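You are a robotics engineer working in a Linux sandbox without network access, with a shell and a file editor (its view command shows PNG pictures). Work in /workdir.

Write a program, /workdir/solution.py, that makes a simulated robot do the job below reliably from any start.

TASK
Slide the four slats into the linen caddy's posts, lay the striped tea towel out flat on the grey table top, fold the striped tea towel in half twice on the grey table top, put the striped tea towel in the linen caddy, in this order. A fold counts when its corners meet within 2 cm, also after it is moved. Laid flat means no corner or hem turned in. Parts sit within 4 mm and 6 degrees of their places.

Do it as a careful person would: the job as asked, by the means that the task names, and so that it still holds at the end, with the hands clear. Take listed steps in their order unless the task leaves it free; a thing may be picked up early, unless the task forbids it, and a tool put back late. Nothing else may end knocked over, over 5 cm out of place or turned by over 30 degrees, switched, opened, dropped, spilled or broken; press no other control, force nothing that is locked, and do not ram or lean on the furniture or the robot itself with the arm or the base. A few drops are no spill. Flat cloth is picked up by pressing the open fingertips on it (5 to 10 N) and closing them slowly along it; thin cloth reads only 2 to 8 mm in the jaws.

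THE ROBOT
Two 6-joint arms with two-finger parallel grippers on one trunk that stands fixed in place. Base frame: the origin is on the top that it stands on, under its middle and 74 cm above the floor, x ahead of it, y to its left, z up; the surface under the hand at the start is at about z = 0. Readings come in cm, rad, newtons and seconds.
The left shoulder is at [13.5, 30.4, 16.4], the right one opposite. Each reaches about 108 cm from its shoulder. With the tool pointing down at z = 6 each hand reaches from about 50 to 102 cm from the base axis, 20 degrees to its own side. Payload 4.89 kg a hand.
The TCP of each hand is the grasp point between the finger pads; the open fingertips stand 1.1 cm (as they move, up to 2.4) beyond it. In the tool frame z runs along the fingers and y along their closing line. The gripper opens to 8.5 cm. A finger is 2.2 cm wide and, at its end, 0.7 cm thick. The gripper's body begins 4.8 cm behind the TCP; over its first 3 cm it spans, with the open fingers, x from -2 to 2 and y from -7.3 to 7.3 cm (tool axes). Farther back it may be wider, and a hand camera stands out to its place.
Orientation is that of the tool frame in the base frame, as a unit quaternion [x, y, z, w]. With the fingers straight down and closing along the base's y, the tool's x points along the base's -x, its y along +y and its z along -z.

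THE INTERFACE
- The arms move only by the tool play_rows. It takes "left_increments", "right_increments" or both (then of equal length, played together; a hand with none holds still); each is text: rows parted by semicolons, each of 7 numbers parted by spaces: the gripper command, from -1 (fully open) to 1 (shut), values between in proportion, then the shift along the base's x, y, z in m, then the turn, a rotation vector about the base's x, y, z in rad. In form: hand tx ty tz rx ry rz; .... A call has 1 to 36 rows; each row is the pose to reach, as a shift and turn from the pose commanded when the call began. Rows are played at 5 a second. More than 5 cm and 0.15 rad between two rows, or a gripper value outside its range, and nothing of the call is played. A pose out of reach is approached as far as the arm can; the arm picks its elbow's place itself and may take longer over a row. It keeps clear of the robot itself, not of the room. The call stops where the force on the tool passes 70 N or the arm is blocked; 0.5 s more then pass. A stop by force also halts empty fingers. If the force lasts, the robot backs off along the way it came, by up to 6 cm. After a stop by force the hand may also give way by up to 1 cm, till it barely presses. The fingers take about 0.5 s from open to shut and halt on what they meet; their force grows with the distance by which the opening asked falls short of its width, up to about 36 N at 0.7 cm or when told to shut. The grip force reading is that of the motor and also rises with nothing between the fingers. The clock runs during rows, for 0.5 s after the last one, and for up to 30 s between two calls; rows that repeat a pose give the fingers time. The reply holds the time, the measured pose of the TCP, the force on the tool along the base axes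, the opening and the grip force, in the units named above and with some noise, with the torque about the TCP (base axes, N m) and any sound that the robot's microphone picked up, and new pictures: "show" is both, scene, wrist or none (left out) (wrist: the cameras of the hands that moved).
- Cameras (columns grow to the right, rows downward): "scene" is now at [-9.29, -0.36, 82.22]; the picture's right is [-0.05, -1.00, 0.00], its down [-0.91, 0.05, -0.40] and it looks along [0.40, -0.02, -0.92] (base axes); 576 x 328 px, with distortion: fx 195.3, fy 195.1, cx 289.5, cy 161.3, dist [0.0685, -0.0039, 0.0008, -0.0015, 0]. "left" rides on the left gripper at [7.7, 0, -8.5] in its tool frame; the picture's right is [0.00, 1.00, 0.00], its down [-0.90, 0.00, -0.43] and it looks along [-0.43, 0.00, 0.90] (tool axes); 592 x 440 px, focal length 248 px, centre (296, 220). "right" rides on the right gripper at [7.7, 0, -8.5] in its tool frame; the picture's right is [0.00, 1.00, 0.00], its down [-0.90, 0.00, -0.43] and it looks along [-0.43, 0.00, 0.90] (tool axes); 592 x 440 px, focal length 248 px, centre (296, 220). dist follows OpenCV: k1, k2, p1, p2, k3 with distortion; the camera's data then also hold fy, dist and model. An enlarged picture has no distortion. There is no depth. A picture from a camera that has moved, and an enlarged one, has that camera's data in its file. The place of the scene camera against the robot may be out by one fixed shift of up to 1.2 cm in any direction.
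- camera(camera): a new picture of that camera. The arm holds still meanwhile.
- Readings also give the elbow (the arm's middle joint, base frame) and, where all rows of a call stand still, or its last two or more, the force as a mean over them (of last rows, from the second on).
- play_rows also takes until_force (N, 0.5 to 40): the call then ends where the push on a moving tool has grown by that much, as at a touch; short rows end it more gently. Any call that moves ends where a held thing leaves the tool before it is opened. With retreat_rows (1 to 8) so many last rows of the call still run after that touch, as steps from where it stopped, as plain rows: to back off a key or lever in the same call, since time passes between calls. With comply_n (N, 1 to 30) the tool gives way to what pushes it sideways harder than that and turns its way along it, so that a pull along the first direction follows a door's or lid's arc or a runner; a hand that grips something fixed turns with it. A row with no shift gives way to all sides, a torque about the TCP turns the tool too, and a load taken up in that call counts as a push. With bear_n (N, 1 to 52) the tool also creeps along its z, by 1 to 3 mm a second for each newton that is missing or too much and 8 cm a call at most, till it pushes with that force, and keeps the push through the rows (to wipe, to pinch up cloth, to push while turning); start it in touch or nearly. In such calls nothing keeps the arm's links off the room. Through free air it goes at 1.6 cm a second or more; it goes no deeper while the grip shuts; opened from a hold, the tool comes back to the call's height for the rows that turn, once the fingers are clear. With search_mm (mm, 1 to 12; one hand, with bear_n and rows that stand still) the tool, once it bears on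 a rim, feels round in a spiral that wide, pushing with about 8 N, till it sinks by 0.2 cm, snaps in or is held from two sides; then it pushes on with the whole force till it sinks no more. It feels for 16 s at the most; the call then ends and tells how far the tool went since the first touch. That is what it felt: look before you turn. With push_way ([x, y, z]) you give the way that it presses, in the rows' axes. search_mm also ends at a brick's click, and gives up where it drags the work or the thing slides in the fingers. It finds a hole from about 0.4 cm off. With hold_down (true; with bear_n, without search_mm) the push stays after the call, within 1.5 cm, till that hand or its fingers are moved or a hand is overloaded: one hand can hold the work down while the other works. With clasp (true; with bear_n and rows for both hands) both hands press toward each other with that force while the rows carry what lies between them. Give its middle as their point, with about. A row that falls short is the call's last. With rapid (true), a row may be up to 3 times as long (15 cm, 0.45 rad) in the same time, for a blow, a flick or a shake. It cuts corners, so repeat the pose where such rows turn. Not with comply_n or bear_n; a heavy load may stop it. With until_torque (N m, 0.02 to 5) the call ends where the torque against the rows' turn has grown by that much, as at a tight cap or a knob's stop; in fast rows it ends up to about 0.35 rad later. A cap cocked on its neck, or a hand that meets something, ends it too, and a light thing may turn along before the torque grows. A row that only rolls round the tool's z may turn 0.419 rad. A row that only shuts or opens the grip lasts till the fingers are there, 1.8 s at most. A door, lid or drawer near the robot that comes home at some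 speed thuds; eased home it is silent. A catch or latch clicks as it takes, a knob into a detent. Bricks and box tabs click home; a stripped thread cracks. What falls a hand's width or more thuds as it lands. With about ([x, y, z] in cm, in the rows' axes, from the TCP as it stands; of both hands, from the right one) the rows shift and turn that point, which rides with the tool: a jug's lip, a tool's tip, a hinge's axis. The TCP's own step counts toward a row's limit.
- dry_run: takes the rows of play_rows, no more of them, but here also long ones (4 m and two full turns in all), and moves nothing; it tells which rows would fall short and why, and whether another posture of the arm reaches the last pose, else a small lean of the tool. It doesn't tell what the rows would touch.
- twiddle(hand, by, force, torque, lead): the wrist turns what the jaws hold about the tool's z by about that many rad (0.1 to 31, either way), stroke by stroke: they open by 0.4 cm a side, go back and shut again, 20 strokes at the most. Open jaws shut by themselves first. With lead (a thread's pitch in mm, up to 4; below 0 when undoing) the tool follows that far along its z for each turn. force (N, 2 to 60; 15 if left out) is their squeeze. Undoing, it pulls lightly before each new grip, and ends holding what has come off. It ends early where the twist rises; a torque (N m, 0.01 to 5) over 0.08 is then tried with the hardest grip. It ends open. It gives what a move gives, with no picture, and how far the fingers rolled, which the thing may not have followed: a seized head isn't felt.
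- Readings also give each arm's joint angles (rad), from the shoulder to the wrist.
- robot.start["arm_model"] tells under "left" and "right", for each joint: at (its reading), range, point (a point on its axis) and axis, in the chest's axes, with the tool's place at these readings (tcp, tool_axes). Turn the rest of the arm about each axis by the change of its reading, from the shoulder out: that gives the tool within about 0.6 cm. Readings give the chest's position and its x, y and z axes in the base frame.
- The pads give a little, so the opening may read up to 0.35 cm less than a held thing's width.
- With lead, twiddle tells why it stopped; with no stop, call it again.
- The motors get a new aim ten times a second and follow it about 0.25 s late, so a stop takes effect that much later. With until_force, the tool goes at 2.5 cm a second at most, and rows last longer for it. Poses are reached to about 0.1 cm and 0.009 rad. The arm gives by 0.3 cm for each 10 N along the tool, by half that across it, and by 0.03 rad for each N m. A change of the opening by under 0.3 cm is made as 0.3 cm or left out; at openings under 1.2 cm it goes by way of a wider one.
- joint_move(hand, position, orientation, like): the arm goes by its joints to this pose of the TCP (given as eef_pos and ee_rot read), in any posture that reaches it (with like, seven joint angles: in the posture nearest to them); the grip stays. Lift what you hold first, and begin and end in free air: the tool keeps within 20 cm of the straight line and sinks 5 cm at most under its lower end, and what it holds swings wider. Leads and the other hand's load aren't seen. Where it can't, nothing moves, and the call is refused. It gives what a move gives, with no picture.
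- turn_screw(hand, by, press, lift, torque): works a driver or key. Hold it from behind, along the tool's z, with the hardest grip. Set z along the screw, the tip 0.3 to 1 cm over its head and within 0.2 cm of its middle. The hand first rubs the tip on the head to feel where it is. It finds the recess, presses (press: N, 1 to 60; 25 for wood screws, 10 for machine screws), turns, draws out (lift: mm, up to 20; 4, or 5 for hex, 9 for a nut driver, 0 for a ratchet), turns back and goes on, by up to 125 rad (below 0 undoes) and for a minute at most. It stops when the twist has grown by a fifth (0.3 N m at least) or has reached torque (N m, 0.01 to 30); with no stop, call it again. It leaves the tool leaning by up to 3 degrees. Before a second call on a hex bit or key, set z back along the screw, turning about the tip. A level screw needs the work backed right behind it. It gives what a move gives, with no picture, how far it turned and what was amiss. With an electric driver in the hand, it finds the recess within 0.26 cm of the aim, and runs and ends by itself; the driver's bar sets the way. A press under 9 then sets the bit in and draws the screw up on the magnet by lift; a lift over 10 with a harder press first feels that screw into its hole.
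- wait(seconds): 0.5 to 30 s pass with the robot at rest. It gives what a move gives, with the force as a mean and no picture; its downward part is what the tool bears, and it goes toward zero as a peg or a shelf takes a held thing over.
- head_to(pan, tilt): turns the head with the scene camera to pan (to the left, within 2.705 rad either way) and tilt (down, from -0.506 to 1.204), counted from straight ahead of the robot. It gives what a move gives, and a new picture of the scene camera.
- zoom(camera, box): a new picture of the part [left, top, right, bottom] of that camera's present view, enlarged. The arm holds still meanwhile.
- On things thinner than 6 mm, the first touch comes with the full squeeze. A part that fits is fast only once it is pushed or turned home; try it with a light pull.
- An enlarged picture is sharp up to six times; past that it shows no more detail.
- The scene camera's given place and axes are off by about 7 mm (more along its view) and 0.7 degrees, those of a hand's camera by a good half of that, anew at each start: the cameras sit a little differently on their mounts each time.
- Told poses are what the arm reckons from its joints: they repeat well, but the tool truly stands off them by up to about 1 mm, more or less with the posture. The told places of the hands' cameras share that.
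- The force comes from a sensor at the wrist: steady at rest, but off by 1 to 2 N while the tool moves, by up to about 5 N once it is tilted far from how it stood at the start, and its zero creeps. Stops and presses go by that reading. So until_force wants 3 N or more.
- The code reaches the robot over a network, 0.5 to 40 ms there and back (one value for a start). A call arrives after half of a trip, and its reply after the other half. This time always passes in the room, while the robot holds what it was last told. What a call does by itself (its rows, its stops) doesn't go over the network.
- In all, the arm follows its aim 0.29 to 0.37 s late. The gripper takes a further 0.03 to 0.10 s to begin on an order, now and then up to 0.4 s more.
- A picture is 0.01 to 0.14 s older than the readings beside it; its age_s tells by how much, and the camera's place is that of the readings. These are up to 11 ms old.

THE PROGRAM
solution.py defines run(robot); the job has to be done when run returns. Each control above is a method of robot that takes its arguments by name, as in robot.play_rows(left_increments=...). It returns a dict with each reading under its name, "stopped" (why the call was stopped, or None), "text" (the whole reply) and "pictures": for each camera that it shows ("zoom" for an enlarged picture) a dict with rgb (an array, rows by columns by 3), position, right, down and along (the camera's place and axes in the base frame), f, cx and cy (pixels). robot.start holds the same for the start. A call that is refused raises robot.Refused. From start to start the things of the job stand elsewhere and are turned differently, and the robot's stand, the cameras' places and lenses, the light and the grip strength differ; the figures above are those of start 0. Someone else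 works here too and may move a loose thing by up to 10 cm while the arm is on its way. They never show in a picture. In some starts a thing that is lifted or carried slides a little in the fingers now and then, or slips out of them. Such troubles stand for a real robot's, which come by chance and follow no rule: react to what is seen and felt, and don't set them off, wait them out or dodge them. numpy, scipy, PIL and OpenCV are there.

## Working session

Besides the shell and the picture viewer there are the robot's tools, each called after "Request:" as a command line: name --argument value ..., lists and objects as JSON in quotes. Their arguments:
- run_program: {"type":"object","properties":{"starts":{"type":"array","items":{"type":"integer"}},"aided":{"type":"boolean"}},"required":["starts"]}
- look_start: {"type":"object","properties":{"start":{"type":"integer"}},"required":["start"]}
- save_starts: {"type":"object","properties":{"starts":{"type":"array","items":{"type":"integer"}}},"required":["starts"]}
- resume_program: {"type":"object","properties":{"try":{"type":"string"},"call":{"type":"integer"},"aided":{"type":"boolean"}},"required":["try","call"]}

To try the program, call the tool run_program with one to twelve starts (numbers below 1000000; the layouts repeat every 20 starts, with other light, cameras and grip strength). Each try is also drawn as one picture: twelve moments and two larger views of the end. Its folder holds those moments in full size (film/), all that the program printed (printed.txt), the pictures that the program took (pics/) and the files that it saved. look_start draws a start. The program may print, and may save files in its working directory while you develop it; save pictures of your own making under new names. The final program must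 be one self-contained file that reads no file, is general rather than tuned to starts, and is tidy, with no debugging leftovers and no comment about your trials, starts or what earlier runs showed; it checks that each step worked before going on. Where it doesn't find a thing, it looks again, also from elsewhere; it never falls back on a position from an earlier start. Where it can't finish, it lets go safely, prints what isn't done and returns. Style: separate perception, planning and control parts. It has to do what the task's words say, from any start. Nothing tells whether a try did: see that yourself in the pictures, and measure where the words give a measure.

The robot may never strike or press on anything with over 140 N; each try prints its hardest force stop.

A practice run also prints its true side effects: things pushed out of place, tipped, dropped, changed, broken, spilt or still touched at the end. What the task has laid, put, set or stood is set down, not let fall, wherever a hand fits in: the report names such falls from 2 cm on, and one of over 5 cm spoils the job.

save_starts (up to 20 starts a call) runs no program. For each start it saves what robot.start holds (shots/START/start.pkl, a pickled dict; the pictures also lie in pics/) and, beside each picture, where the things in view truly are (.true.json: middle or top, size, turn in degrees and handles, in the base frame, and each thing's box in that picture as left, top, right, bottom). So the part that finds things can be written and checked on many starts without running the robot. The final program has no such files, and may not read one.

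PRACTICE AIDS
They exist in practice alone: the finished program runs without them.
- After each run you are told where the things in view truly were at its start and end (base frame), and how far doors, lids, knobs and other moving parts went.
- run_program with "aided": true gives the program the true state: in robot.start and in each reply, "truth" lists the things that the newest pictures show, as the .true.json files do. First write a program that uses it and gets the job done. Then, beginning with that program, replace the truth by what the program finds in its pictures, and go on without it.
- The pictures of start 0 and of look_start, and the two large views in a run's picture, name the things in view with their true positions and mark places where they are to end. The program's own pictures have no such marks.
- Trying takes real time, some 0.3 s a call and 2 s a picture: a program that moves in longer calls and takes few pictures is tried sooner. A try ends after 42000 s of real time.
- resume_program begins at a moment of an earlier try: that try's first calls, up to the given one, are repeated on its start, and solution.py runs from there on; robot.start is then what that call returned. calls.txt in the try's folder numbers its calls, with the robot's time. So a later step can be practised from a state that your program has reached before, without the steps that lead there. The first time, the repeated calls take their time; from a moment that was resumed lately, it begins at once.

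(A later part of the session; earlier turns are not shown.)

```bash
cd /workdir; cat src/74_towel.py src/90_run.py
```

```text
# ======================================================================================
# The job: the towel
# ======================================================================================

class ClothHands:
    """The ways in which the hands take hold of cloth, move it and let it go."""

    def __init__(self, arms):
        self.arms = arms

    def holds(self, hand):
        return self.arms.widths[hand] == 0.0 and 0.1 < self.arms.opening(hand) < 2.0

    def check(self, hands):
        if not all(map(self.holds, hands)):
            raise Setback("the towel is not in the fingers")

    def touch(self, hand):
        free = self.arms.force(hand)[2]
        for _ in range(3):
            self.arms.push(hand, -3.0 * UP, 4.0)
            if self.arms.force(hand)[2] > free + 0.9:
                return

    def gather(self, hands, widths, anchor, press=0.2):
        """Press the open fingertips on the cloth through these openings; the finger on the anchor's side stays put."""
        arms = self.arms
        for hand in hands:
            self.touch(hand)
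        shifts = [(tip_reach(width) - tip_reach(widths[0]) - press + 0.02 * (k % 2)) * UP + (widths[0] - width) / 2 * anchor
                  for k, width in enumerate(widths)]
        arms.follow({hand: [arms.aims[hand].shifted(shift) for shift in shifts] for hand in hands}, dict.fromkeys(hands, widths))
        arms.shift(hands, 2.0 * UP)

    def close(self, hands, width, anchor=0.0):
        """Take up the cloth between the open fingers; tells whether they hold it."""
        self.gather(hands, np.r_[np.arange(width, 2.6, -0.45), 2.1, 1.4, 0.0], anchor)
        return all(map(self.holds, hands))

    def pinch(self, poses, width=PINCH_OPENING, anchor=0.0, height=CLEAR_HEIGHT):
        self.arms.travel({hand: pose.shifted(1.5 * UP) for hand, pose in poses.items()}, height, width=width)
        return self.close(poses, width, anchor)

    def carry(self, *stances, step=2.5):
        self.arms.lead(*stances, step=step)
        self.check(stances[0].poses())

    def pull(self):
        """The force with which the towel draws the two hands together."""
        return (self.arms.force(RIGHT)[1] - self.arms.force(LEFT)[1]) / 2

    def tighten(self, step):
        """Draw the hands apart until the cloth between them is taut; returns their span."""
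        self.arms.rest()
        slack, rail = self.pull(), Rail.of(self.arms.aims)
        while self.pull() < slack + 1.3:
            if rail.span > np.hypot(TOWEL_LONG, TOWEL_SHORT):
                raise Setback("the towel doesn't come taut between the hands")
            rail = replace(rail, span=rail.span + step)
            self.carry(rail)
        return rail.span

    def shake(self, hands):
        swings = 4.8 * np.sin(np.arange(1, 13) * np.pi / 2)
        self.arms.follow({hand: [self.arms.aims[hand].shifted([swing, 0.0, 0.0]) for swing in swings] for hand in hands})
        self.arms.rest(1.5)
        self.check(hands)

    def stroke_off(self, width, length, height):
        """Open both hands, and stroke the cloth that was in them flat toward the robot."""
        self.arms.grip(HANDS, width)
        low = replace(Rail.of(self.arms.aims), z=height + tip_reach(width) - FINGERTIP)
        self.arms.lead(low, replace(low, x=low.x - length), replace(low, x=low.x - length, z=4.0), step=1.5)

    def slide(self, starts, goals):
        """Draw the cloth over the table under the open fingertips."""
        self.arms.travel({hand: pose.shifted(1.5 * UP) for hand, pose in starts.items()}, width=SLIDING_OPENING)
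        for hand in starts:
            self.touch(hand)
        self.arms.drag(goals, 2.0)

    def scoop(self, x, edge):
        """Take what stands out over the table's right edge by its faces, lifting it from below."""
        arms, holds = self.arms, scoop_holds(x, edge)
        arms.travel(Hold(x, edge - 8.0, 11.0, 0.75).poses(), width=SCOOP_OPENINGS[0])
        try:
            arms.lead(replace(holds[0], y=edge - 4.0), holds[0], step=3.5)
            arms.follow({RIGHT: [hold.poses()[RIGHT] for hold in holds]}, {RIGHT: SCOOP_OPENINGS})
            arms.grip([RIGHT], 0.0)
            self.check([RIGHT])
        except Setback:
            self.leave_edge(holds[-1])
            raise
        return holds[-1]

    def leave_edge(self, hold):
        self.arms.grip([RIGHT], SCOOP_OPENINGS[0])
        self.arms.lead(replace(hold, y=hold.y - 5.0), Hold(hold.x, hold.y - 7.5, 11.0, 0.75), step=3.5)

    def bend_up(self, x, edge):
        """Bend up the corners of a hem that lies at this x and stands out over the table's right edge."""
        bent, eased_off = bending_holds(self.scoop(x - 0.8, edge))
        try:
            self.arms.lead(bent, eased_off, step=3.0)
        finally:
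            self.leave_edge(eased_off)

    def press(self):
        self.touch(RIGHT)
        self.arms.move({RIGHT: raised(self.arms.aims[RIGHT], CLEAR_HEIGHT)})

    def smooth(self, corner, inward, yaw, height):
        """Stroke the right hand's closed fingertips out toward a corner, and press it down."""
        start, end = (tip_pose(corner + inside * inward, height, yaw) for inside in (5.0, 1.0))
        self.arms.travel({RIGHT: start}, width=0.5)
        self.arms.move({RIGHT: end}, step=1.5)
        self.press()

    def pat(self, place, yaw):
        """Press a bulge of the cloth down."""
        self.arms.travel({RIGHT: tip_pose(place, 5.0, yaw)}, width=1.5)
        self.press()


class TowelFolder:
    """Spreads the towel, folds it twice and lays it in the caddy."""

    def __init__(self, arms, cameras, watch):
        self.arms, self.cameras, self.watch = arms, cameras, watch
        self.hands = ClothHands(arms)
        self.room = None
        self.turnovers = self.failures = 0
        self.last_attempt = False
        self.flaws = []

    def put_away(self, attempts=4):
        """Do it all, from the start again where a step fails; returns what is amiss after the last attempt."""
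        turns = iter(range(attempts - 1, -1, -1))

        def attempt():
            self.last_attempt = next(turns) == 0
            strip = self.fold_lengthwise(self.spread())
            self.insist(strip.lies_folded(1, 1.6), "the first fold has not come out even")
            pack = self.fold_across(strip)
            self.insist(pack.lies_folded(2, 2.8) and self.stripes_show(RIGHT, pack, 1.0), "the second fold has not come out even")
            pack = self.stow(pack)
            self.insist(pack and pack.lies_folded(2, 4.5) and self.stripes_show(LEFT, pack, CADDY_FLOOR + 1.0),
                        "the towel has not come to lie folded in the caddy")
            return True

        keep_trying(attempt, self.let_go, attempts, "the towel can't be folded and stowed")
        return self.flaws

    def insist(self, done, flaw):
        """A flaw is a setback, but the last attempt is carried through in spite of it."""
        if not done:
            if not self.last_attempt:
                raise Setback(flaw)
            self.flaws.append(flaw)

    def stripes_show(self, hand, pack, height):
        corners = np.array([at_height(corner, height) for corner in np.roll(pack.oblong(), -np.argmax(pack.size()), axis=0)])
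        return stripes_run_through(self.cameras.look(hand, corners), corners)

    def glance(self, hand):
        """The towel as this hand sees it on the table; the other hand stays put if it holds the towel."""
        caddy = self.watch.caddy
        x, y = self.room.far - 26.0 if self.room else caddy.pose.place[0] - 5.0, caddy.pose.place[1]
        pose = viewpoint([x, y - 41.0, 0.0] if hand == RIGHT else [min(x - 1.0, 43.0), y - 19.0, 0.0], 0.0, 0.13, 54.0)
        idle = {other: OUT_OF_THE_WAY[other] for other in HANDS if not self.hands.holds(other)}
        self.arms.travel(idle | {hand: pose}, width=FULL_OPENING)
        self.arms.rest()
        view = self.cameras.look(hand, block((47.0, y - 46.0), (30.0, 42.0), 0.0))
        self.room = replace(self.room, caddy=caddy) if self.room else find_room(view, caddy)
        return self.room and Towel.on_table(view, self.room)

    def look(self, hands=(RIGHT, LEFT)):
        towel = next(filter(None, map(self.glance, hands)), None)
        if towel is None:
            raise Setback("the towel is not to be seen")
        return towel

    def look_into_caddy(self):
        return Towel.in_caddy(self.watch.measure(), self.watch.caddy)

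    def fetch(self):
        """The towel on the table; if it is in the caddy, it is taken out first."""
        towel = self.glance(RIGHT)
        if towel is None:
            stowed = self.look_into_caddy()
            if stowed:
                self.take_out(stowed)
        return towel or self.look()

    def spread(self):
        return keep_trying(self.flatten, self.let_go, 24, "the towel doesn't come to lie flat")

    def flatten(self):
        """Bring the towel one step nearer to lying flat; returns it once it does, with its corners ready to be taken."""
        towel = self.fetch()
        flat = towel.lies_flat() and can_fold(towel, self.room)
        if flat and min(self.rim_heights(towel.hem(NEAR)).values()) > 0.75:
            return towel
        patience = 2 if towel.lies_open() else 1
        ends = hem_ends(towel, self.room) if self.failures < patience and self.turnovers < 3 * patience else None
        self.turnovers = self.turnovers + 1 if ends and not flat else 0
        self.failures += 1
        if ends:
            self.take_hem(ends)
        else:
            self.take_up(towel, max(self.failures - patience, 0))
        self.lay_out()
        self.failures = 0
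        return None

    def rim_heights(self, hem):
        """How far the rim stands up at each of these corners; where it does, the jaws can get it by its faces."""
        views = {hand: [] for hand in HANDS}
        for depth in (9.5, 0.5):
            self.arms.travel(replace(hem_rail(hem, PINCH_ASIDE, depth), z=5.0).poses(), height=7.0, width=PINCH_OPENING)
            self.arms.rest()
            for hand in HANDS:
                views[hand].append(self.cameras.look(hand, block(hem[hand].place + 2.5 * hem[hand].inward, (4.5, 4.5), 2.0)))
        return {hand: rim_height(views[hand], hem[hand]) for hand in HANDS}

    def take_hem(self, ends):
        self.hands.pinch({hand: corner_pinch(hand, ends[hand]) for hand in HANDS}, CORNER_OPENING)
        for hand in HANDS:
            if not self.hands.holds(hand):
                self.take_corner(hand, ends[hand])

    def take_corner(self, hand, corner):
        if not any(self.hands.pinch({hand: corner_pinch(hand, corner, deeper)}, CORNER_OPENING) for deeper in (0.0, 1.2)):
            raise Setback("the fingers don't get hold of the towel")

    def take_up(self, towel, rank):
        """Draw the towel out by one corner, the best one or one of lower rank, so that the other hand finds a second."""
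        choices = first_holds(towel, self.room)
        if not choices:
            raise Setback("the towel is out of reach")
        holder, corner = choices[rank % len(choices)]
        self.watch.stand_back()
        self.take_corner(holder, corner)
        self.trail(holder)
        corner = second_hold(self.look([OTHER[holder]]), self.room, OTHER[holder], self.arms.aims[holder].place)
        if corner is None:
            raise Setback("no second corner is within reach")
        self.take_corner(OTHER[holder], corner)

    def trail(self, hand):
        """Let the towel hang from one hand and draw it out along the table."""
        arms, room = self.arms, self.room
        start, end = np.array([44.0, room.left - 6.0]), np.array([44.0, max(room.right + 4.0, room.left - 60.0)])
        while not within_reach(hand, at_height(end, 2 * CLEAR_HEIGHT)):
            end[1] += 1.0
        while reach_to_spare(hand, at_height(start, 58.0)) < 0.0 and start[0] > 25.0:
            start[0] -= 1.0
        arms.travel({OTHER[hand]: FAR_ASIDE[OTHER[hand]]})
        arms.move({hand: raised(arms.aims[hand], 22.0)}, {hand: tip_pose(start, 55.0, np.pi / 2)})
        self.hands.shake([hand])
        arms.move({hand: tip_pose(end, 0.6, np.pi / 2)}, step=3.5)

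    def lay_out(self):
        """Stretch the towel between the hands and draw it over the far edge onto the table."""
        arms, hands = self.arms, self.hands
        aloft = replace(hanging_rail(self.room, Rail.of(arms.aims).span - 1.0, 36.0), x=48.0, lean=0.0)
        arms.move({hand: raised(arms.aims[hand], 18.0) for hand in HANDS}, aloft.poses(), step=3.5)
        span = hands.tighten(0.8)
        hands.carry(replace(aloft, span=span - 0.8))
        hands.shake(HANDS)
        beyond = hanging_rail(self.room, span - 0.4, 31.0)
        hands.carry(beyond, step=3.0)
        arms.rest()
        hands.carry(replace(beyond, x=beyond.x - 2.0, z=18.0), spreading_rail(self.room, beyond.span))
        hands.stroke_off(PINCH_OPENING, 5.0, 0.4)

    def fold_lengthwise(self, towel):
        """Take the near hem by its raised corners and lay it on the far one."""
        arms, hands, near = self.arms, self.hands, towel.hem(NEAR)
        hands.pinch(hem_rail(near, PINCH_ASIDE, 0.5).poses(), anchor=at_height(near[LEFT].edge), height=0.0)
        hands.check(HANDS)
        *arch, laid = folding_rails(Rail.of(arms.aims), towel.hem(FAR))
        hands.carry(*arch, laid, step=2.0)
        arms.grip(HANDS, 1.6)
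        arms.lead(replace(laid, x=laid.x + 4.0, lean=-0.15), replace(laid, x=laid.x + 4.0, z=6.0, lean=0.0), step=1.2)
        return self.look()

    def fold_across(self, strip):
        """Slide the strip's right end over the table's edge, take it there and turn it over onto the left end."""
        arms, hands, edge = self.arms, self.hands, self.room.right
        overhang = 2.0 + np.clip(strip.size()[FAR] - TOWEL_LONG, 0.4, 1.4)
        hands.slide(*strip_slide(strip, self.room, overhang))
        corners = self.look().oblong()
        if abs(corners[FAR_LEFT][1] - (edge - overhang + strip.size()[FAR])) > 2.0:
            raise Setback("the towel has not slid along with the fingers")
        before = self.look([LEFT]).oblong()[FAR_LEFT]
        hands.bend_up(corners[FAR_RIGHT][0], edge)
        hold = hands.scoop(corners[FAR_RIGHT][0] - TURNOVER_ASIDE, edge)
        slip = np.clip(self.look([LEFT]).oblong()[FAR_LEFT] - before, -2.0, 2.0)
        arms.travel({LEFT: OUT_OF_THE_WAY[LEFT]})
        corners, depth = corners + slip, hold.y - (edge - overhang) - 0.7 * slip[1]
        laid = Hold(corners[FAR_LEFT][0] - TURNOVER_ASIDE + 0.2, corners[FAR_LEFT][1] - depth + 0.7, 1.6, -1.05)
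        hands.carry(*turnover_holds(hold, laid), step=2.2)
        arms.lead(replace(laid, z=laid.z + 0.6), width=1.4)
        arms.lead(replace(laid, y=laid.y + depth + 2.0, z=laid.z + 0.6), step=1.0)
        arms.lead(replace(laid, y=laid.y + depth + 3.0, z=10.0, tilt=-0.5), step=4.0)
        hands.smooth(corners[FAR_LEFT], unit([-1.0, -1.0]), -np.pi / 4, 1.2)
        hands.pat(corners[NEAR_LEFT] + [1.8, 2.0 - TOWEL_LONG / 2], -np.pi / 4)
        return self.look([RIGHT])

    def stow(self, pack):
        """Turn the folded towel round, take its open end and draw it over the caddy's far wall onto the floor."""
        arms, hands, edge = self.arms, self.hands, self.room.right
        corner = (self.room.far - 26.0, edge - 2.8)
        hands.slide(*pack_slide(pack, corner))
        self.watch.measure()
        self.watch.stand_back()
        hold = hands.scoop(corner[0] + STOW_ASIDE, edge)
        caddy, across = self.watch.caddy, TOWEL_SHORT / 4 - STOW_ASIDE
        beyond, *inward = stowing_holds(caddy, across)
        hands.carry(Hold(hold.x, edge + 5.0, 10.0, 0.6, bank=beyond.bank / 2), Hold(hold.x, edge + 14.0, 29.0, bank=beyond.bank))
        hands.carry(beyond, step=3.0)
        hands.carry(*inward, step=2.0)
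        arms.grip([RIGHT], 1.8)
        arms.lead(caddy_hold(caddy, -10.0, across, 6.0, 0.4), step=1.5)
        arms.lead(caddy_hold(caddy, -10.0, across, 11.0), step=1.5, width=PINCH_OPENING)
        tips, bulge = caddy_hold(caddy, -10.0, TOWEL_SHORT / 4, 0.0), caddy_hold(caddy, 9.0, -3.5, 0.0)
        hands.smooth(np.array([tips.x, tips.y]), direction(tips.yaw + np.pi / 4), tips.yaw, CADDY_FLOOR + 1.2)
        hands.pat((bulge.x, bulge.y), bulge.yaw)
        return self.look_into_caddy()

    def take_out(self, towel):
        """Lift the towel out of the caddy and draw it out along the table."""
        self.watch.stand_back()
        self.hands.pinch({RIGHT: floor_pinch(towel, self.watch.caddy)}, CORNER_OPENING)
        self.hands.check([RIGHT])
        self.trail(RIGHT)
        self.let_go()

    def let_go(self):
        """After a setback: lay down what is still held, and open both hands."""
        arms, holds = self.arms, self.hands.holds
        for hand in sorted(HANDS, key=lambda each: holds(each) * arms.opening(each)):
            if holds(hand) and not holds(OTHER[hand]) and arms.aims[hand].place[2] > FINGERTIP + 3.0:
                self.trail(hand)
            arms.grip([hand], PINCH_OPENING)
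            arms.travel({hand: OUT_OF_THE_WAY[hand]})


# ======================================================================================
# The job: from start to end
# ======================================================================================

def run(robot):
    arms = Arms(robot)
    cameras = Cameras(robot, arms)
    watch = CaddyWatch(arms, cameras)
    to_do = ["sliding in the slats", "laying out, folding and stowing the towel"]
    try:
        keep_trying(watch.get_bearings, watch.stand_back, 3, "the caddy can't be located")
        SlatFitter(arms, cameras, watch).fit_all()
        to_do.pop(0)
        flaws = TowelFolder(arms, cameras, watch).put_away()
        print(f"Not done properly: {'; '.join(flaws)}." if flaws else "Done: the folded towel lies in the finished caddy.")
    except Setback as setback:
        print(f"Not done: {'; '.join(to_do)} ({setback}).")
    with suppress(Setback):
        watch.stand_back()
```

```bash
cd /workdir; cat src/30_rigid.py src/52_slat_plans.py
```

```text
# ======================================================================================
# Perception: the caddy and the slats
# ======================================================================================

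TONE_STEP = {WARMTH: 0.35, GREENNESS: 0.08}


def caddy_blocks():
    """The caddy as blocks (low corner, high corner): its floor, and four slotted posts."""
    blocks = [[[*-CADDY_HALF, 0.0], [*CADDY_HALF, CADDY_FLOOR]]]
    inner, deep = -POST_HALF, -POST_HALF - SLOT_DEPTH
    post = np.array([[[inner, inner], [POST_HALF, POST_HALF]],
                     [[deep, SLOT_HALF], [inner, POST_HALF]], [[deep, inner], [inner, -SLOT_HALF]],
                     [[SLOT_HALF, deep], [POST_HALF, inner]], [[inner, deep], [-SLOT_HALF, inner]]])
    for signs in itertools.product((-1, 1), repeat=2):
        for low, high in np.sort((post + POST_PLACE) * signs, axis=1):
            blocks.append([[*low, CADDY_FLOOR], [*high, POST_TOP]])
    return np.array(blocks)


@dataclass(frozen=True)
class Body:
    """A rigid thing that is made of blocks, with the tone that tells it from its background."""
    blocks: np.ndarray
    pose: Pose
    tone: int

    def at(self, pose):
        return replace(self, pose=pose)

    def corners(self):
        low, high = self.blocks[:, 0].min(0), self.blocks[:, 1].max(0)
        return self.pose.outward(list(itertools.product(*zip(low, high))))

    def gap(self, points):
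        """How near the nearest of these points comes to the body."""
        points = self.pose.inward(points)[:, None]
        outside = np.maximum(self.blocks[:, 0] - points, points - self.blocks[:, 1])
        return float(outside.max(axis=-1).min())

    def crosses(self, starts, ends):
        """Which of these stretches pass through the body."""
        starts = self.pose.inward(starts)[:, None]
        ways = self.pose.inward(ends).reshape(-1, 1, 3) - starts
        ways = np.where(np.abs(ways) < 1e-9, 1e-9, ways)
        a, b = (self.blocks[:, 0] - starts) / ways, (self.blocks[:, 1] - starts) / ways
        enter, leave = np.minimum(a, b).max(-1), np.maximum(a, b).min(-1)
        return np.any((enter < leave) & (leave > 0) & (enter < 1), axis=1)


def caddy_body(pose):
    return Body(caddy_blocks(), pose, WARMTH)


def slat_body(length, pose):
    """A slat; its frame lies at its middle, with x along it and y through it."""
    half = np.array([length, SLAT_THICKNESS, SLAT_HEIGHT]) / 2
    return Body(np.array([[-half, half]]), pose, GREENNESS)


def slat_length(slat):
    return float(2 * slat.blocks[0, 1, 0])


def outline(body, eye, others, clear):
    """Points of the outline, with tangents and normals, that have so much clear space behind them."""
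    local_eye = body.pose.inward(eye)
    points, tangents, normals = [], [], []
    for (low, high), axis, a, b in itertools.product(body.blocks, range(3), (-1, 1), (-1, 1)):
        tangent, first, second = np.roll(np.eye(3), -axis, axis=0)
        faces = a * first + b * second
        middle = (low + high) / 2 + faces * ((high - low) / 2 - EDGE_RADIUS)
        sight = local_eye - middle
        if (a * first @ sight > 0) == (b * second @ sight > 0):
            continue
        normal = unit(np.cross(tangent, sight))
        normal *= np.sign(normal @ faces)
        reach = max((high - low)[axis] / 2 - 0.22, 0.0)
        count = int(np.ceil(6 * np.sqrt(reach))) + 1
        for along in np.linspace(-reach, reach, count):
            points.append(middle + along * tangent + EDGE_RADIUS * normal)
            tangents.append(tangent)
            normals.append(normal)
    points, tangents, normals = np.array(points), np.array(tangents), np.array(normals)
    beside = body.pose.outward(points + 0.12 * normals)
    onward = unit(beside - eye)
    free = beside[:, 2] > 0.3
    for thing in (body, *others):
        free &= ~thing.crosses(beside + onward * (clear if thing.tone == body.tone else 0.0), eye)
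    return points[free], tangents[free], normals[free]


@dataclass(frozen=True)
class EdgeMatches:
    """Points of a body's outline, and where a picture shows the edge that belongs to each."""
    view: View
    points: np.ndarray
    pixels: np.ndarray
    across: np.ndarray
    expected: int

    def errors(self, pose, correction=None):
        view = self.view if correction is None else self.view.remounted(correction)
        return np.sum((view.pixels(pose.outward(self.points)) - self.pixels) * self.across, axis=1)


def match_edges(view, body, reach, others=(), by_tone=False):
    """Look within so many pixels of the outline for the end of the body's tone, or for any edge."""
    points, tangents, normals = outline(body, view.camera.place, others, 20.0 if by_tone else 0.5)
    if not len(points):
        return EdgeMatches(view, points, points[:, :2], points[:, :2], 0)
    pixels = view.pixels(body.pose.outward(points))
    along = unit(view.pixels(body.pose.outward(points + 0.1 * tangents)) - pixels)
    across = along[:, ::-1] * [1, -1]
    outside = view.pixels(body.pose.outward(points + 0.1 * normals)) - pixels
    across *= np.sign(np.sum(across * outside, axis=1, keepdims=True))
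    steps = np.arange(-reach - 2, reach + 2.1, 0.5)
    line = pixels[:, None] + steps[:, None] * across[:, None]
    profile = np.mean([view.colours(line + k * along[:, None]) for k in (-1.5, 0, 1.5)], axis=0)
    if by_tone:
        tone = tones(profile)[..., body.tone] / TONE_STEP[body.tone]
        tone = np.minimum(tone, tone.min(axis=1, keepdims=True) + 1.0)
        strength = -ndimage.gaussian_filter1d(tone, 2.0, axis=1, order=1) / 0.04
    else:
        strength = np.linalg.norm(ndimage.gaussian_filter1d(profile, 1.2, axis=1, order=1), axis=2) / 2.5
    inner = strength[:, 1:-1]
    peaks = np.where((inner > strength[:, :-2]) & (inner >= strength[:, 2:]), inner, 0.0)
    scores = peaks * np.exp(-0.5 * (steps[1:-1] / reach) ** 2) * (np.abs(steps[1:-1]) <= reach)
    rows, best = np.arange(len(points)), np.argmax(scores, axis=1) + 1
    before, top, after = (strength[rows, best + k] for k in (-1, 0, 1))
    offsets = steps[best] + 0.25 * (after - before) / np.maximum(2 * top - before - after, 1e-6)
    shown = view.shows(pixels, reach + 3)
    found = shown & (scores.max(axis=1) > 1.0)
    pixels = pixels + offsets[:, None] * across
    return EdgeMatches(view, points[found], pixels[found], across[found], int(shown.sum()))


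ON_TABLE = np.array([3.0, 3.0, 1e-4, 1e-5, 1e-5, 0.3])
NEARLY_ON_TABLE = np.array([3.0, 3.0, 1.0, 0.005, 0.005, 0.3])
ANY_WAY = np.array([0.5, 0.5, 0.5, 0.1, 0.05, 0.05])


@dataclass(frozen=True)
class Fit:
    body: Body
    matches: list

    @property
    def agreement(self):
        """The share of the outline that lies on an edge."""
        close = sum(np.sum(np.abs(each.errors(self.body.pose)) < 1.3) for each in self.matches)
        return float(close) / max(sum(each.expected for each in self.matches), 12)


def fit_body(views, body, freedom, others=(), reach=12):
    """Move a body, as far as its six freedoms suggest, until its outline lies on the pictures' edges."""
    first = body.pose
    change = np.zeros(6)
    for reach, by_tone in ((reach, True), (5, True), (2.5, False), (2, False)):
        matches = [match_edges(view, body, reach, others, by_tone) for view in views]

        def errors(guess):
            return np.concatenate([*(each.errors(first.nudged(guess * freedom)) for each in matches), 0.5 * guess])

        if sum(len(each.points) for each in matches) >= 12:
            change = least_squares(errors, change, loss="cauchy", f_scale=reach / 4).x
        body = body.at(first.nudged(change * freedom))
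    return Fit(body, matches)


def calibrate(sightings, caddy):
    """The correction of a hand camera's mount that makes its views of the caddy agree."""
    spread = np.array([0.4, 0.4, 0.4, 0.007, 0.007, 0.007])

    def placed(guess):
        return caddy.pose.nudged([guess[6], guess[7], 0.0, 0.0, 0.0, guess[8] * 0.05])

    def errors(guess):
        seen = [m.errors(placed(guess), guess[:6] * spread) + guess[9] for m in sightings]
        return np.concatenate([*seen, 0.5 * guess[:6]])

    guess = least_squares(errors, np.zeros(10), loss="soft_l1").x
    guess = least_squares(errors, guess, loss="cauchy", f_scale=0.6).x
    return guess[:6] * spread, caddy.at(placed(guess)), float(np.median(np.abs(errors(guess))))


def oblong(half, angle, cell, size):
    """A mask of a turned rectangle in the middle of a square of cells."""
    offsets = (np.moveaxis(np.indices((size, size)), 0, -1) - size // 2) * cell
    along = direction(angle)
    return (np.abs(offsets @ along) < half[0]) & (np.abs(offsets @ left_of(along)) < half[1])


def spot_caddy(view):
    """Find the caddy roughly, as a wooden rectangle with table all round it."""
    grid = Grid((0.0, -60.0), (90.0, 70.0), 0.5)
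    rgb, seen = view.from_above(grid, CADDY_FLOOR)
    wood = np.clip((tones_against_table(rgb, seen)[..., WARMTH] - 0.1) / 0.2, 0, 1)
    wood = np.where(seen, wood, 0.3).astype(np.float32)
    best_score, best = 0.55, None
    for angle in np.radians(np.arange(-90, 90, 1.5)):
        inside, whole = (oblong(CADDY_HALF + rim, angle, grid.cell, 91) for rim in (0.0, 1.7))
        band = inside & ~oblong(CADDY_HALF - 2.0, angle, grid.cell, 91)
        around = whole & ~inside
        pattern = 0.5 * (inside / inside.sum() + band / band.sum()) - around / around.sum()
        scores = cv2.filter2D(wood, -1, pattern.astype(np.float32))
        cell = np.unravel_index(np.argmax(scores), scores.shape)
        if scores[cell] > best_score:
            best_score, best = scores[cell], Pose(at_height(grid.places(cell)), spin(angle))
    return best and caddy_body(best)


def slat_colour(rgb):
    """How much each pixel looks like a slat, from -1 to 1; glare bleaches their green to white."""
    tone = cv2.GaussianBlur(tones_against_table(rgb), (0, 0), 0.7)
    green = np.where(tone[..., WARMTH] > -0.25, np.clip((tone[..., GREENNESS] - 0.02) / 0.012, -1, 1), -1.0)
    return np.where(rgb[..., 1] > 246, np.where(rgb[..., 2] > 222, 1.0, -1.0), green).astype(np.float32)


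def spot_green(view):
    """The middle and the direction of each patch that has the colour of the slats."""
    grid = Grid((10.0, -50.0), (80.0, 70.0), 0.4)
    rgb, seen = view.from_above(grid, SLAT_TOP / 2)
    tone = tones_against_table(rgb, seen)
    green = ndimage.binary_opening(seen & (tone[..., GREENNESS] > 0.032) & (tone[..., WARMTH] > -0.18))
    labels, count = ndimage.label(ndimage.binary_dilation(green, iterations=3))
    patches = [grid.places(np.argwhere(green & (labels == k + 1))) for k in range(count)]
    return [(patch.mean(axis=0), heading(main_axis(patch))) for patch in patches if len(patch) > 60]


class SlatEvidence:
    """The green in several pictures that the slats known so far don't account for."""

    def __init__(self, views, known):
        self.views = views
        self.maps = [slat_colour(view.rgb) for view in views]
        for slat in known:
            self.discount(slat)

    def discount(self, slat):
        for view, green in zip(self.views, self.maps):
            hull = cv2.convexHull(view.pixels(slat.corners()).round().astype(np.int32))
            cv2.fillConvexPoly(green, hull, 0.0)
            cv2.polylines(green, [hull], True, 0.0, 3)

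    def at(self, points):
        return np.array([ndimage.map_coordinates(green, np.moveaxis(view.pixels(points), -1, 0)[::-1], order=0)
                         for view, green in zip(self.views, self.maps)])

    def lumps(self, middle):
        """The connected parts of space that are green from every side, the largest first."""
        grid = Grid(tuple(middle[:2] - 26), tuple(middle[:2] + 26), 0.3)
        points = np.array([grid.points(z) for z in np.arange(0.3, 11.5, 0.4)])
        green = self.at(points)
        labels, _ = ndimage.label((green.min(axis=0) >= 0) & (green.sum(axis=0) > 1.2), np.ones((3, 3, 3)))
        sizes = np.bincount(labels.ravel())[1:]
        return [points[labels == k + 1] for k in np.argsort(-sizes)[:5] if sizes[k] > 150]

    def cover(self, slat, places, turns):
        """For each pose, the green area that the slat would cover, less the area that isn't green."""
        half = slat.blocks[0, 1]
        rim = [(y, z) for y in (-1, 1) for z in np.linspace(-0.85, 0.85, 6)] + [(0, -1), (0, 1)]
        skin = np.array([(x, *rim[k * 5 % len(rim)]) for k, x in enumerate(np.linspace(-1, 1, 16 * len(rim)))])
        on_face = np.abs(skin[:, 1]) == 1
        points = places[:, None] + (skin * half) @ turns.inv().as_matrix()
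        total = 0.0
        for view, green in zip(self.views, self.at(points)):
            sight = np.abs(turns.inv().apply(unit(places - view.camera.place)))
            total += green[:, on_face].mean(axis=1) * sight[:, 1] * half[2]
            total += green[:, ~on_face].mean(axis=1) * sight[:, 2] * half[1]
        return total * half[0]

    def best_cover(self, lump, length, standing):
        """Search at random, ever more narrowly, for the pose in which a slat covers this lump best."""
        axis, middle = main_axis(lump), (lump.min(axis=0) + lump.max(axis=0)) / 2
        mean = np.r_[middle, heading(axis), -np.arcsin(axis[2]), 0.0]
        spread = np.array([1.0, 1.0, 1.0, 0.04, 0.06, 1.2])
        if standing:
            mean[[2, 4]], spread[[2, 4, 5]] = (SLAT_TOP - SLAT_HEIGHT / 2, 0.0), 0.0
        slat, chance = slat_body(length, None), np.random.default_rng(0)
        guesses = mean + spread * chance.normal(size=(100 if standing else 900, 6))
        for _ in range(8 if standing else 20):
            scores = self.cover(slat, guesses[:, :3], Rotation.from_euler("ZYX", guesses[:, 3:]))
            best = guesses[np.argsort(-scores)[:10]]
            spread *= 0.85
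            guesses = np.r_[best, np.tile(best, (12, 1)) + 0.4 * spread * chance.normal(size=(120, 6))]
        best[0, 5] = wrap(best[0, 5], np.pi)
        return scores.max(), slat.at(Pose(best[0, :3], Rotation.from_euler("ZYX", best[0, 3:])))


def find_slats(views, middle, caddy, known, lengths):
    """Find slats of these lengths, standing, leaning or lying, beside the ones that are known."""
    evidence, guesses = SlatEvidence(views, known), []
    for lump in evidence.lumps(middle):
        if np.ptp(lump @ main_axis(lump)) > SHORT_SLAT / 2:
            covers = [[evidence.best_cover(lump, length, standing) for length in lengths] for standing in (True, False)]
            guesses.append([max(each, key=lambda cover: cover[0])[1] for each in covers])
    found = []
    for group in guesses:
        others = [caddy, *known, *(other[0] for other in guesses if other is not group)]
        fit = max((fit_body(views, guess, ANY_WAY, others, 5) for guess in group), key=lambda each: each.agreement)
        if fit.agreement > 0.6 and all(distance(fit.body.pose.place, slat.pose.place) > 1 for slat in found):
            found.append(fit.body)
    return found


# ======================================================================================
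# Planning: the slats
# ======================================================================================

SLAT_OPENING = 2.2
SLAT_BITE = 1.1
CARRY_HEIGHT = POST_TOP + 1.8

# Shifts along and across a slat, and turns, with which it is offered to the grooves.
GROOVE_SEARCH = [(0, 0, 0), (0, 0.08, 0), (0, -0.08, 0), (0, 0, 0.006), (0, 0, -0.006),
                 (0.3, 0, 0), (-0.3, 0, 0), (0, 0.16, 0), (0, -0.16, 0)]


def slots(caddy):
    """The four slats as they are to sit."""
    x, y = POST_PLACE
    sides = [(LONG_SLAT, 0, -y, 0), (LONG_SLAT, 0, y, 0), (SHORT_SLAT, x, 0, np.pi / 2), (SHORT_SLAT, -x, 0, np.pi / 2)]
    return [slat_body(length, caddy.pose * Pose(np.array([*xy, SLAT_TOP - SLAT_HEIGHT / 2]), spin(yaw)))
            for length, *xy, yaw in sides]


def sits_in(slat, slot):
    """Whether a slat stands in this place, and not beside it or part way up."""
    along, across, up = slot.pose.inward(slat.pose.outward(slat.blocks[0] * [1, 0, 0])).T
    return (slat_length(slat) == slat_length(slot) and abs(slat.pose.turn.apply(UP)[2]) > 0.97
            and abs(along.mean()) < 0.7 and np.abs(across).max() < 0.45 and up.max() < 0.35)


@dataclass(frozen=True)
class SlatGrasp:
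    """A way to take a slat: lean is how far it is from standing, span the width between the jaws."""
    pose: Pose
    width: float
    span: float
    lean: float
    room: float

    @property
    def by_faces(self):
        return self.span == SLAT_THICKNESS

    @property
    def lies_flat(self):
        return self.lean > 1.25


def slat_grasp(slat, obstacles):
    """Take a standing slat by its faces and a fallen one by its edges, where the fingers have room."""
    along, _, upward = slat.pose.turn.as_matrix().T
    upward = upward if upward[2] > 0 else -upward
    along = along * np.sign(along[:2] @ direction(easier_yaw(LEFT, slat.pose.place, heading(along))))
    over = unit(UP - along[2] * along)
    lean = float(np.arccos(min(upward @ over, 1.0)))
    if lean < 0.45:
        over, span, width, rise = upward, SLAT_THICKNESS, SLAT_OPENING, SLAT_HEIGHT / 2 - SLAT_BITE
    else:
        span = SLAT_HEIGHT * np.sin(lean) + SLAT_THICKNESS * np.cos(lean)
        lower_corner = (SLAT_THICKNESS * np.sin(lean) - SLAT_HEIGHT * np.cos(lean)) / 2
        width, rise = span + 1.1, lower_corner - 0.45 + tip_reach(span)
    turn = Rotation.from_matrix(np.column_stack([-along, np.cross(over, along), -over]))
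    grasps = []
    for offset in (0, 2, -2, 4, -4, 6, -6, 8, -8):
        pose = Pose(slat.pose.place + offset * along + rise * over, turn)
        room = min(thing.gap(pose.outward(finger_skin(width))) for thing in obstacles)
        grasps.append(SlatGrasp(pose, width, span, lean, min(room, 0.2)))
    return max(grasps, key=lambda grasp: grasp.room)


def clearing_shift(slat, caddy, obstacles):
    """Where a fallen slat can be drawn: toward the caddy's middle, toward the robot, or else to one side."""
    across = at_height(left_of(direction(slat.pose.yaw)))
    shifts = [4.0 * unit(at_height(caddy.pose.place - slat.pose.place)), at_height([-6.0, 0.0]), 3.0 * across, -3.0 * across]
    spots = np.array(list(itertools.product(np.linspace(-1, 1, 27), [0.0], np.linspace(-1, 1, 11))))
    face = slat.pose.outward(spots * slat.blocks[0, 1]) + SLAT_THICKNESS / 2 * UP

    def room(shift):
        front = face[(face - slat.pose.place) @ shift > 0.0]
        return min(0.0, *(thing.gap(front + part * shift) for thing in obstacles for part in (0.5, 1.0)))

    return max(shifts, key=room)


def holding_pose(hand, held, goal, near):
    """The hand's pose, with the fingers down, that puts the middle of a held slat at the goal."""
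    yaw = near + wrap(goal.yaw - near, np.pi)
    if abs(wrist_angle(hand, goal.place, yaw)) > WRIST_RANGE - 0.3:
        yaw += np.pi
    pose = hand_pose(goal.place, yaw)
    return pose.shifted(-pose.turn.apply(held))


def handover_poses(place, held):
    """The hands lean apart, so that the right one meets the edge of the slat that the left holds flat."""
    slat = Pose(place, Rotation.from_rotvec([np.pi / 4, 0.0, 0.0]))
    turn = slat.turn.inv() * FINGERS_DOWN
    aside = held[0] - 6.0 * (1 if held[0] > 0 else -1)
    taker = slat * hand_pose([aside, 0.0, SLAT_HEIGHT / 2 - SLAT_BITE + 0.5], 0.0)
    return Pose(place - turn.apply(held), turn), taker
```

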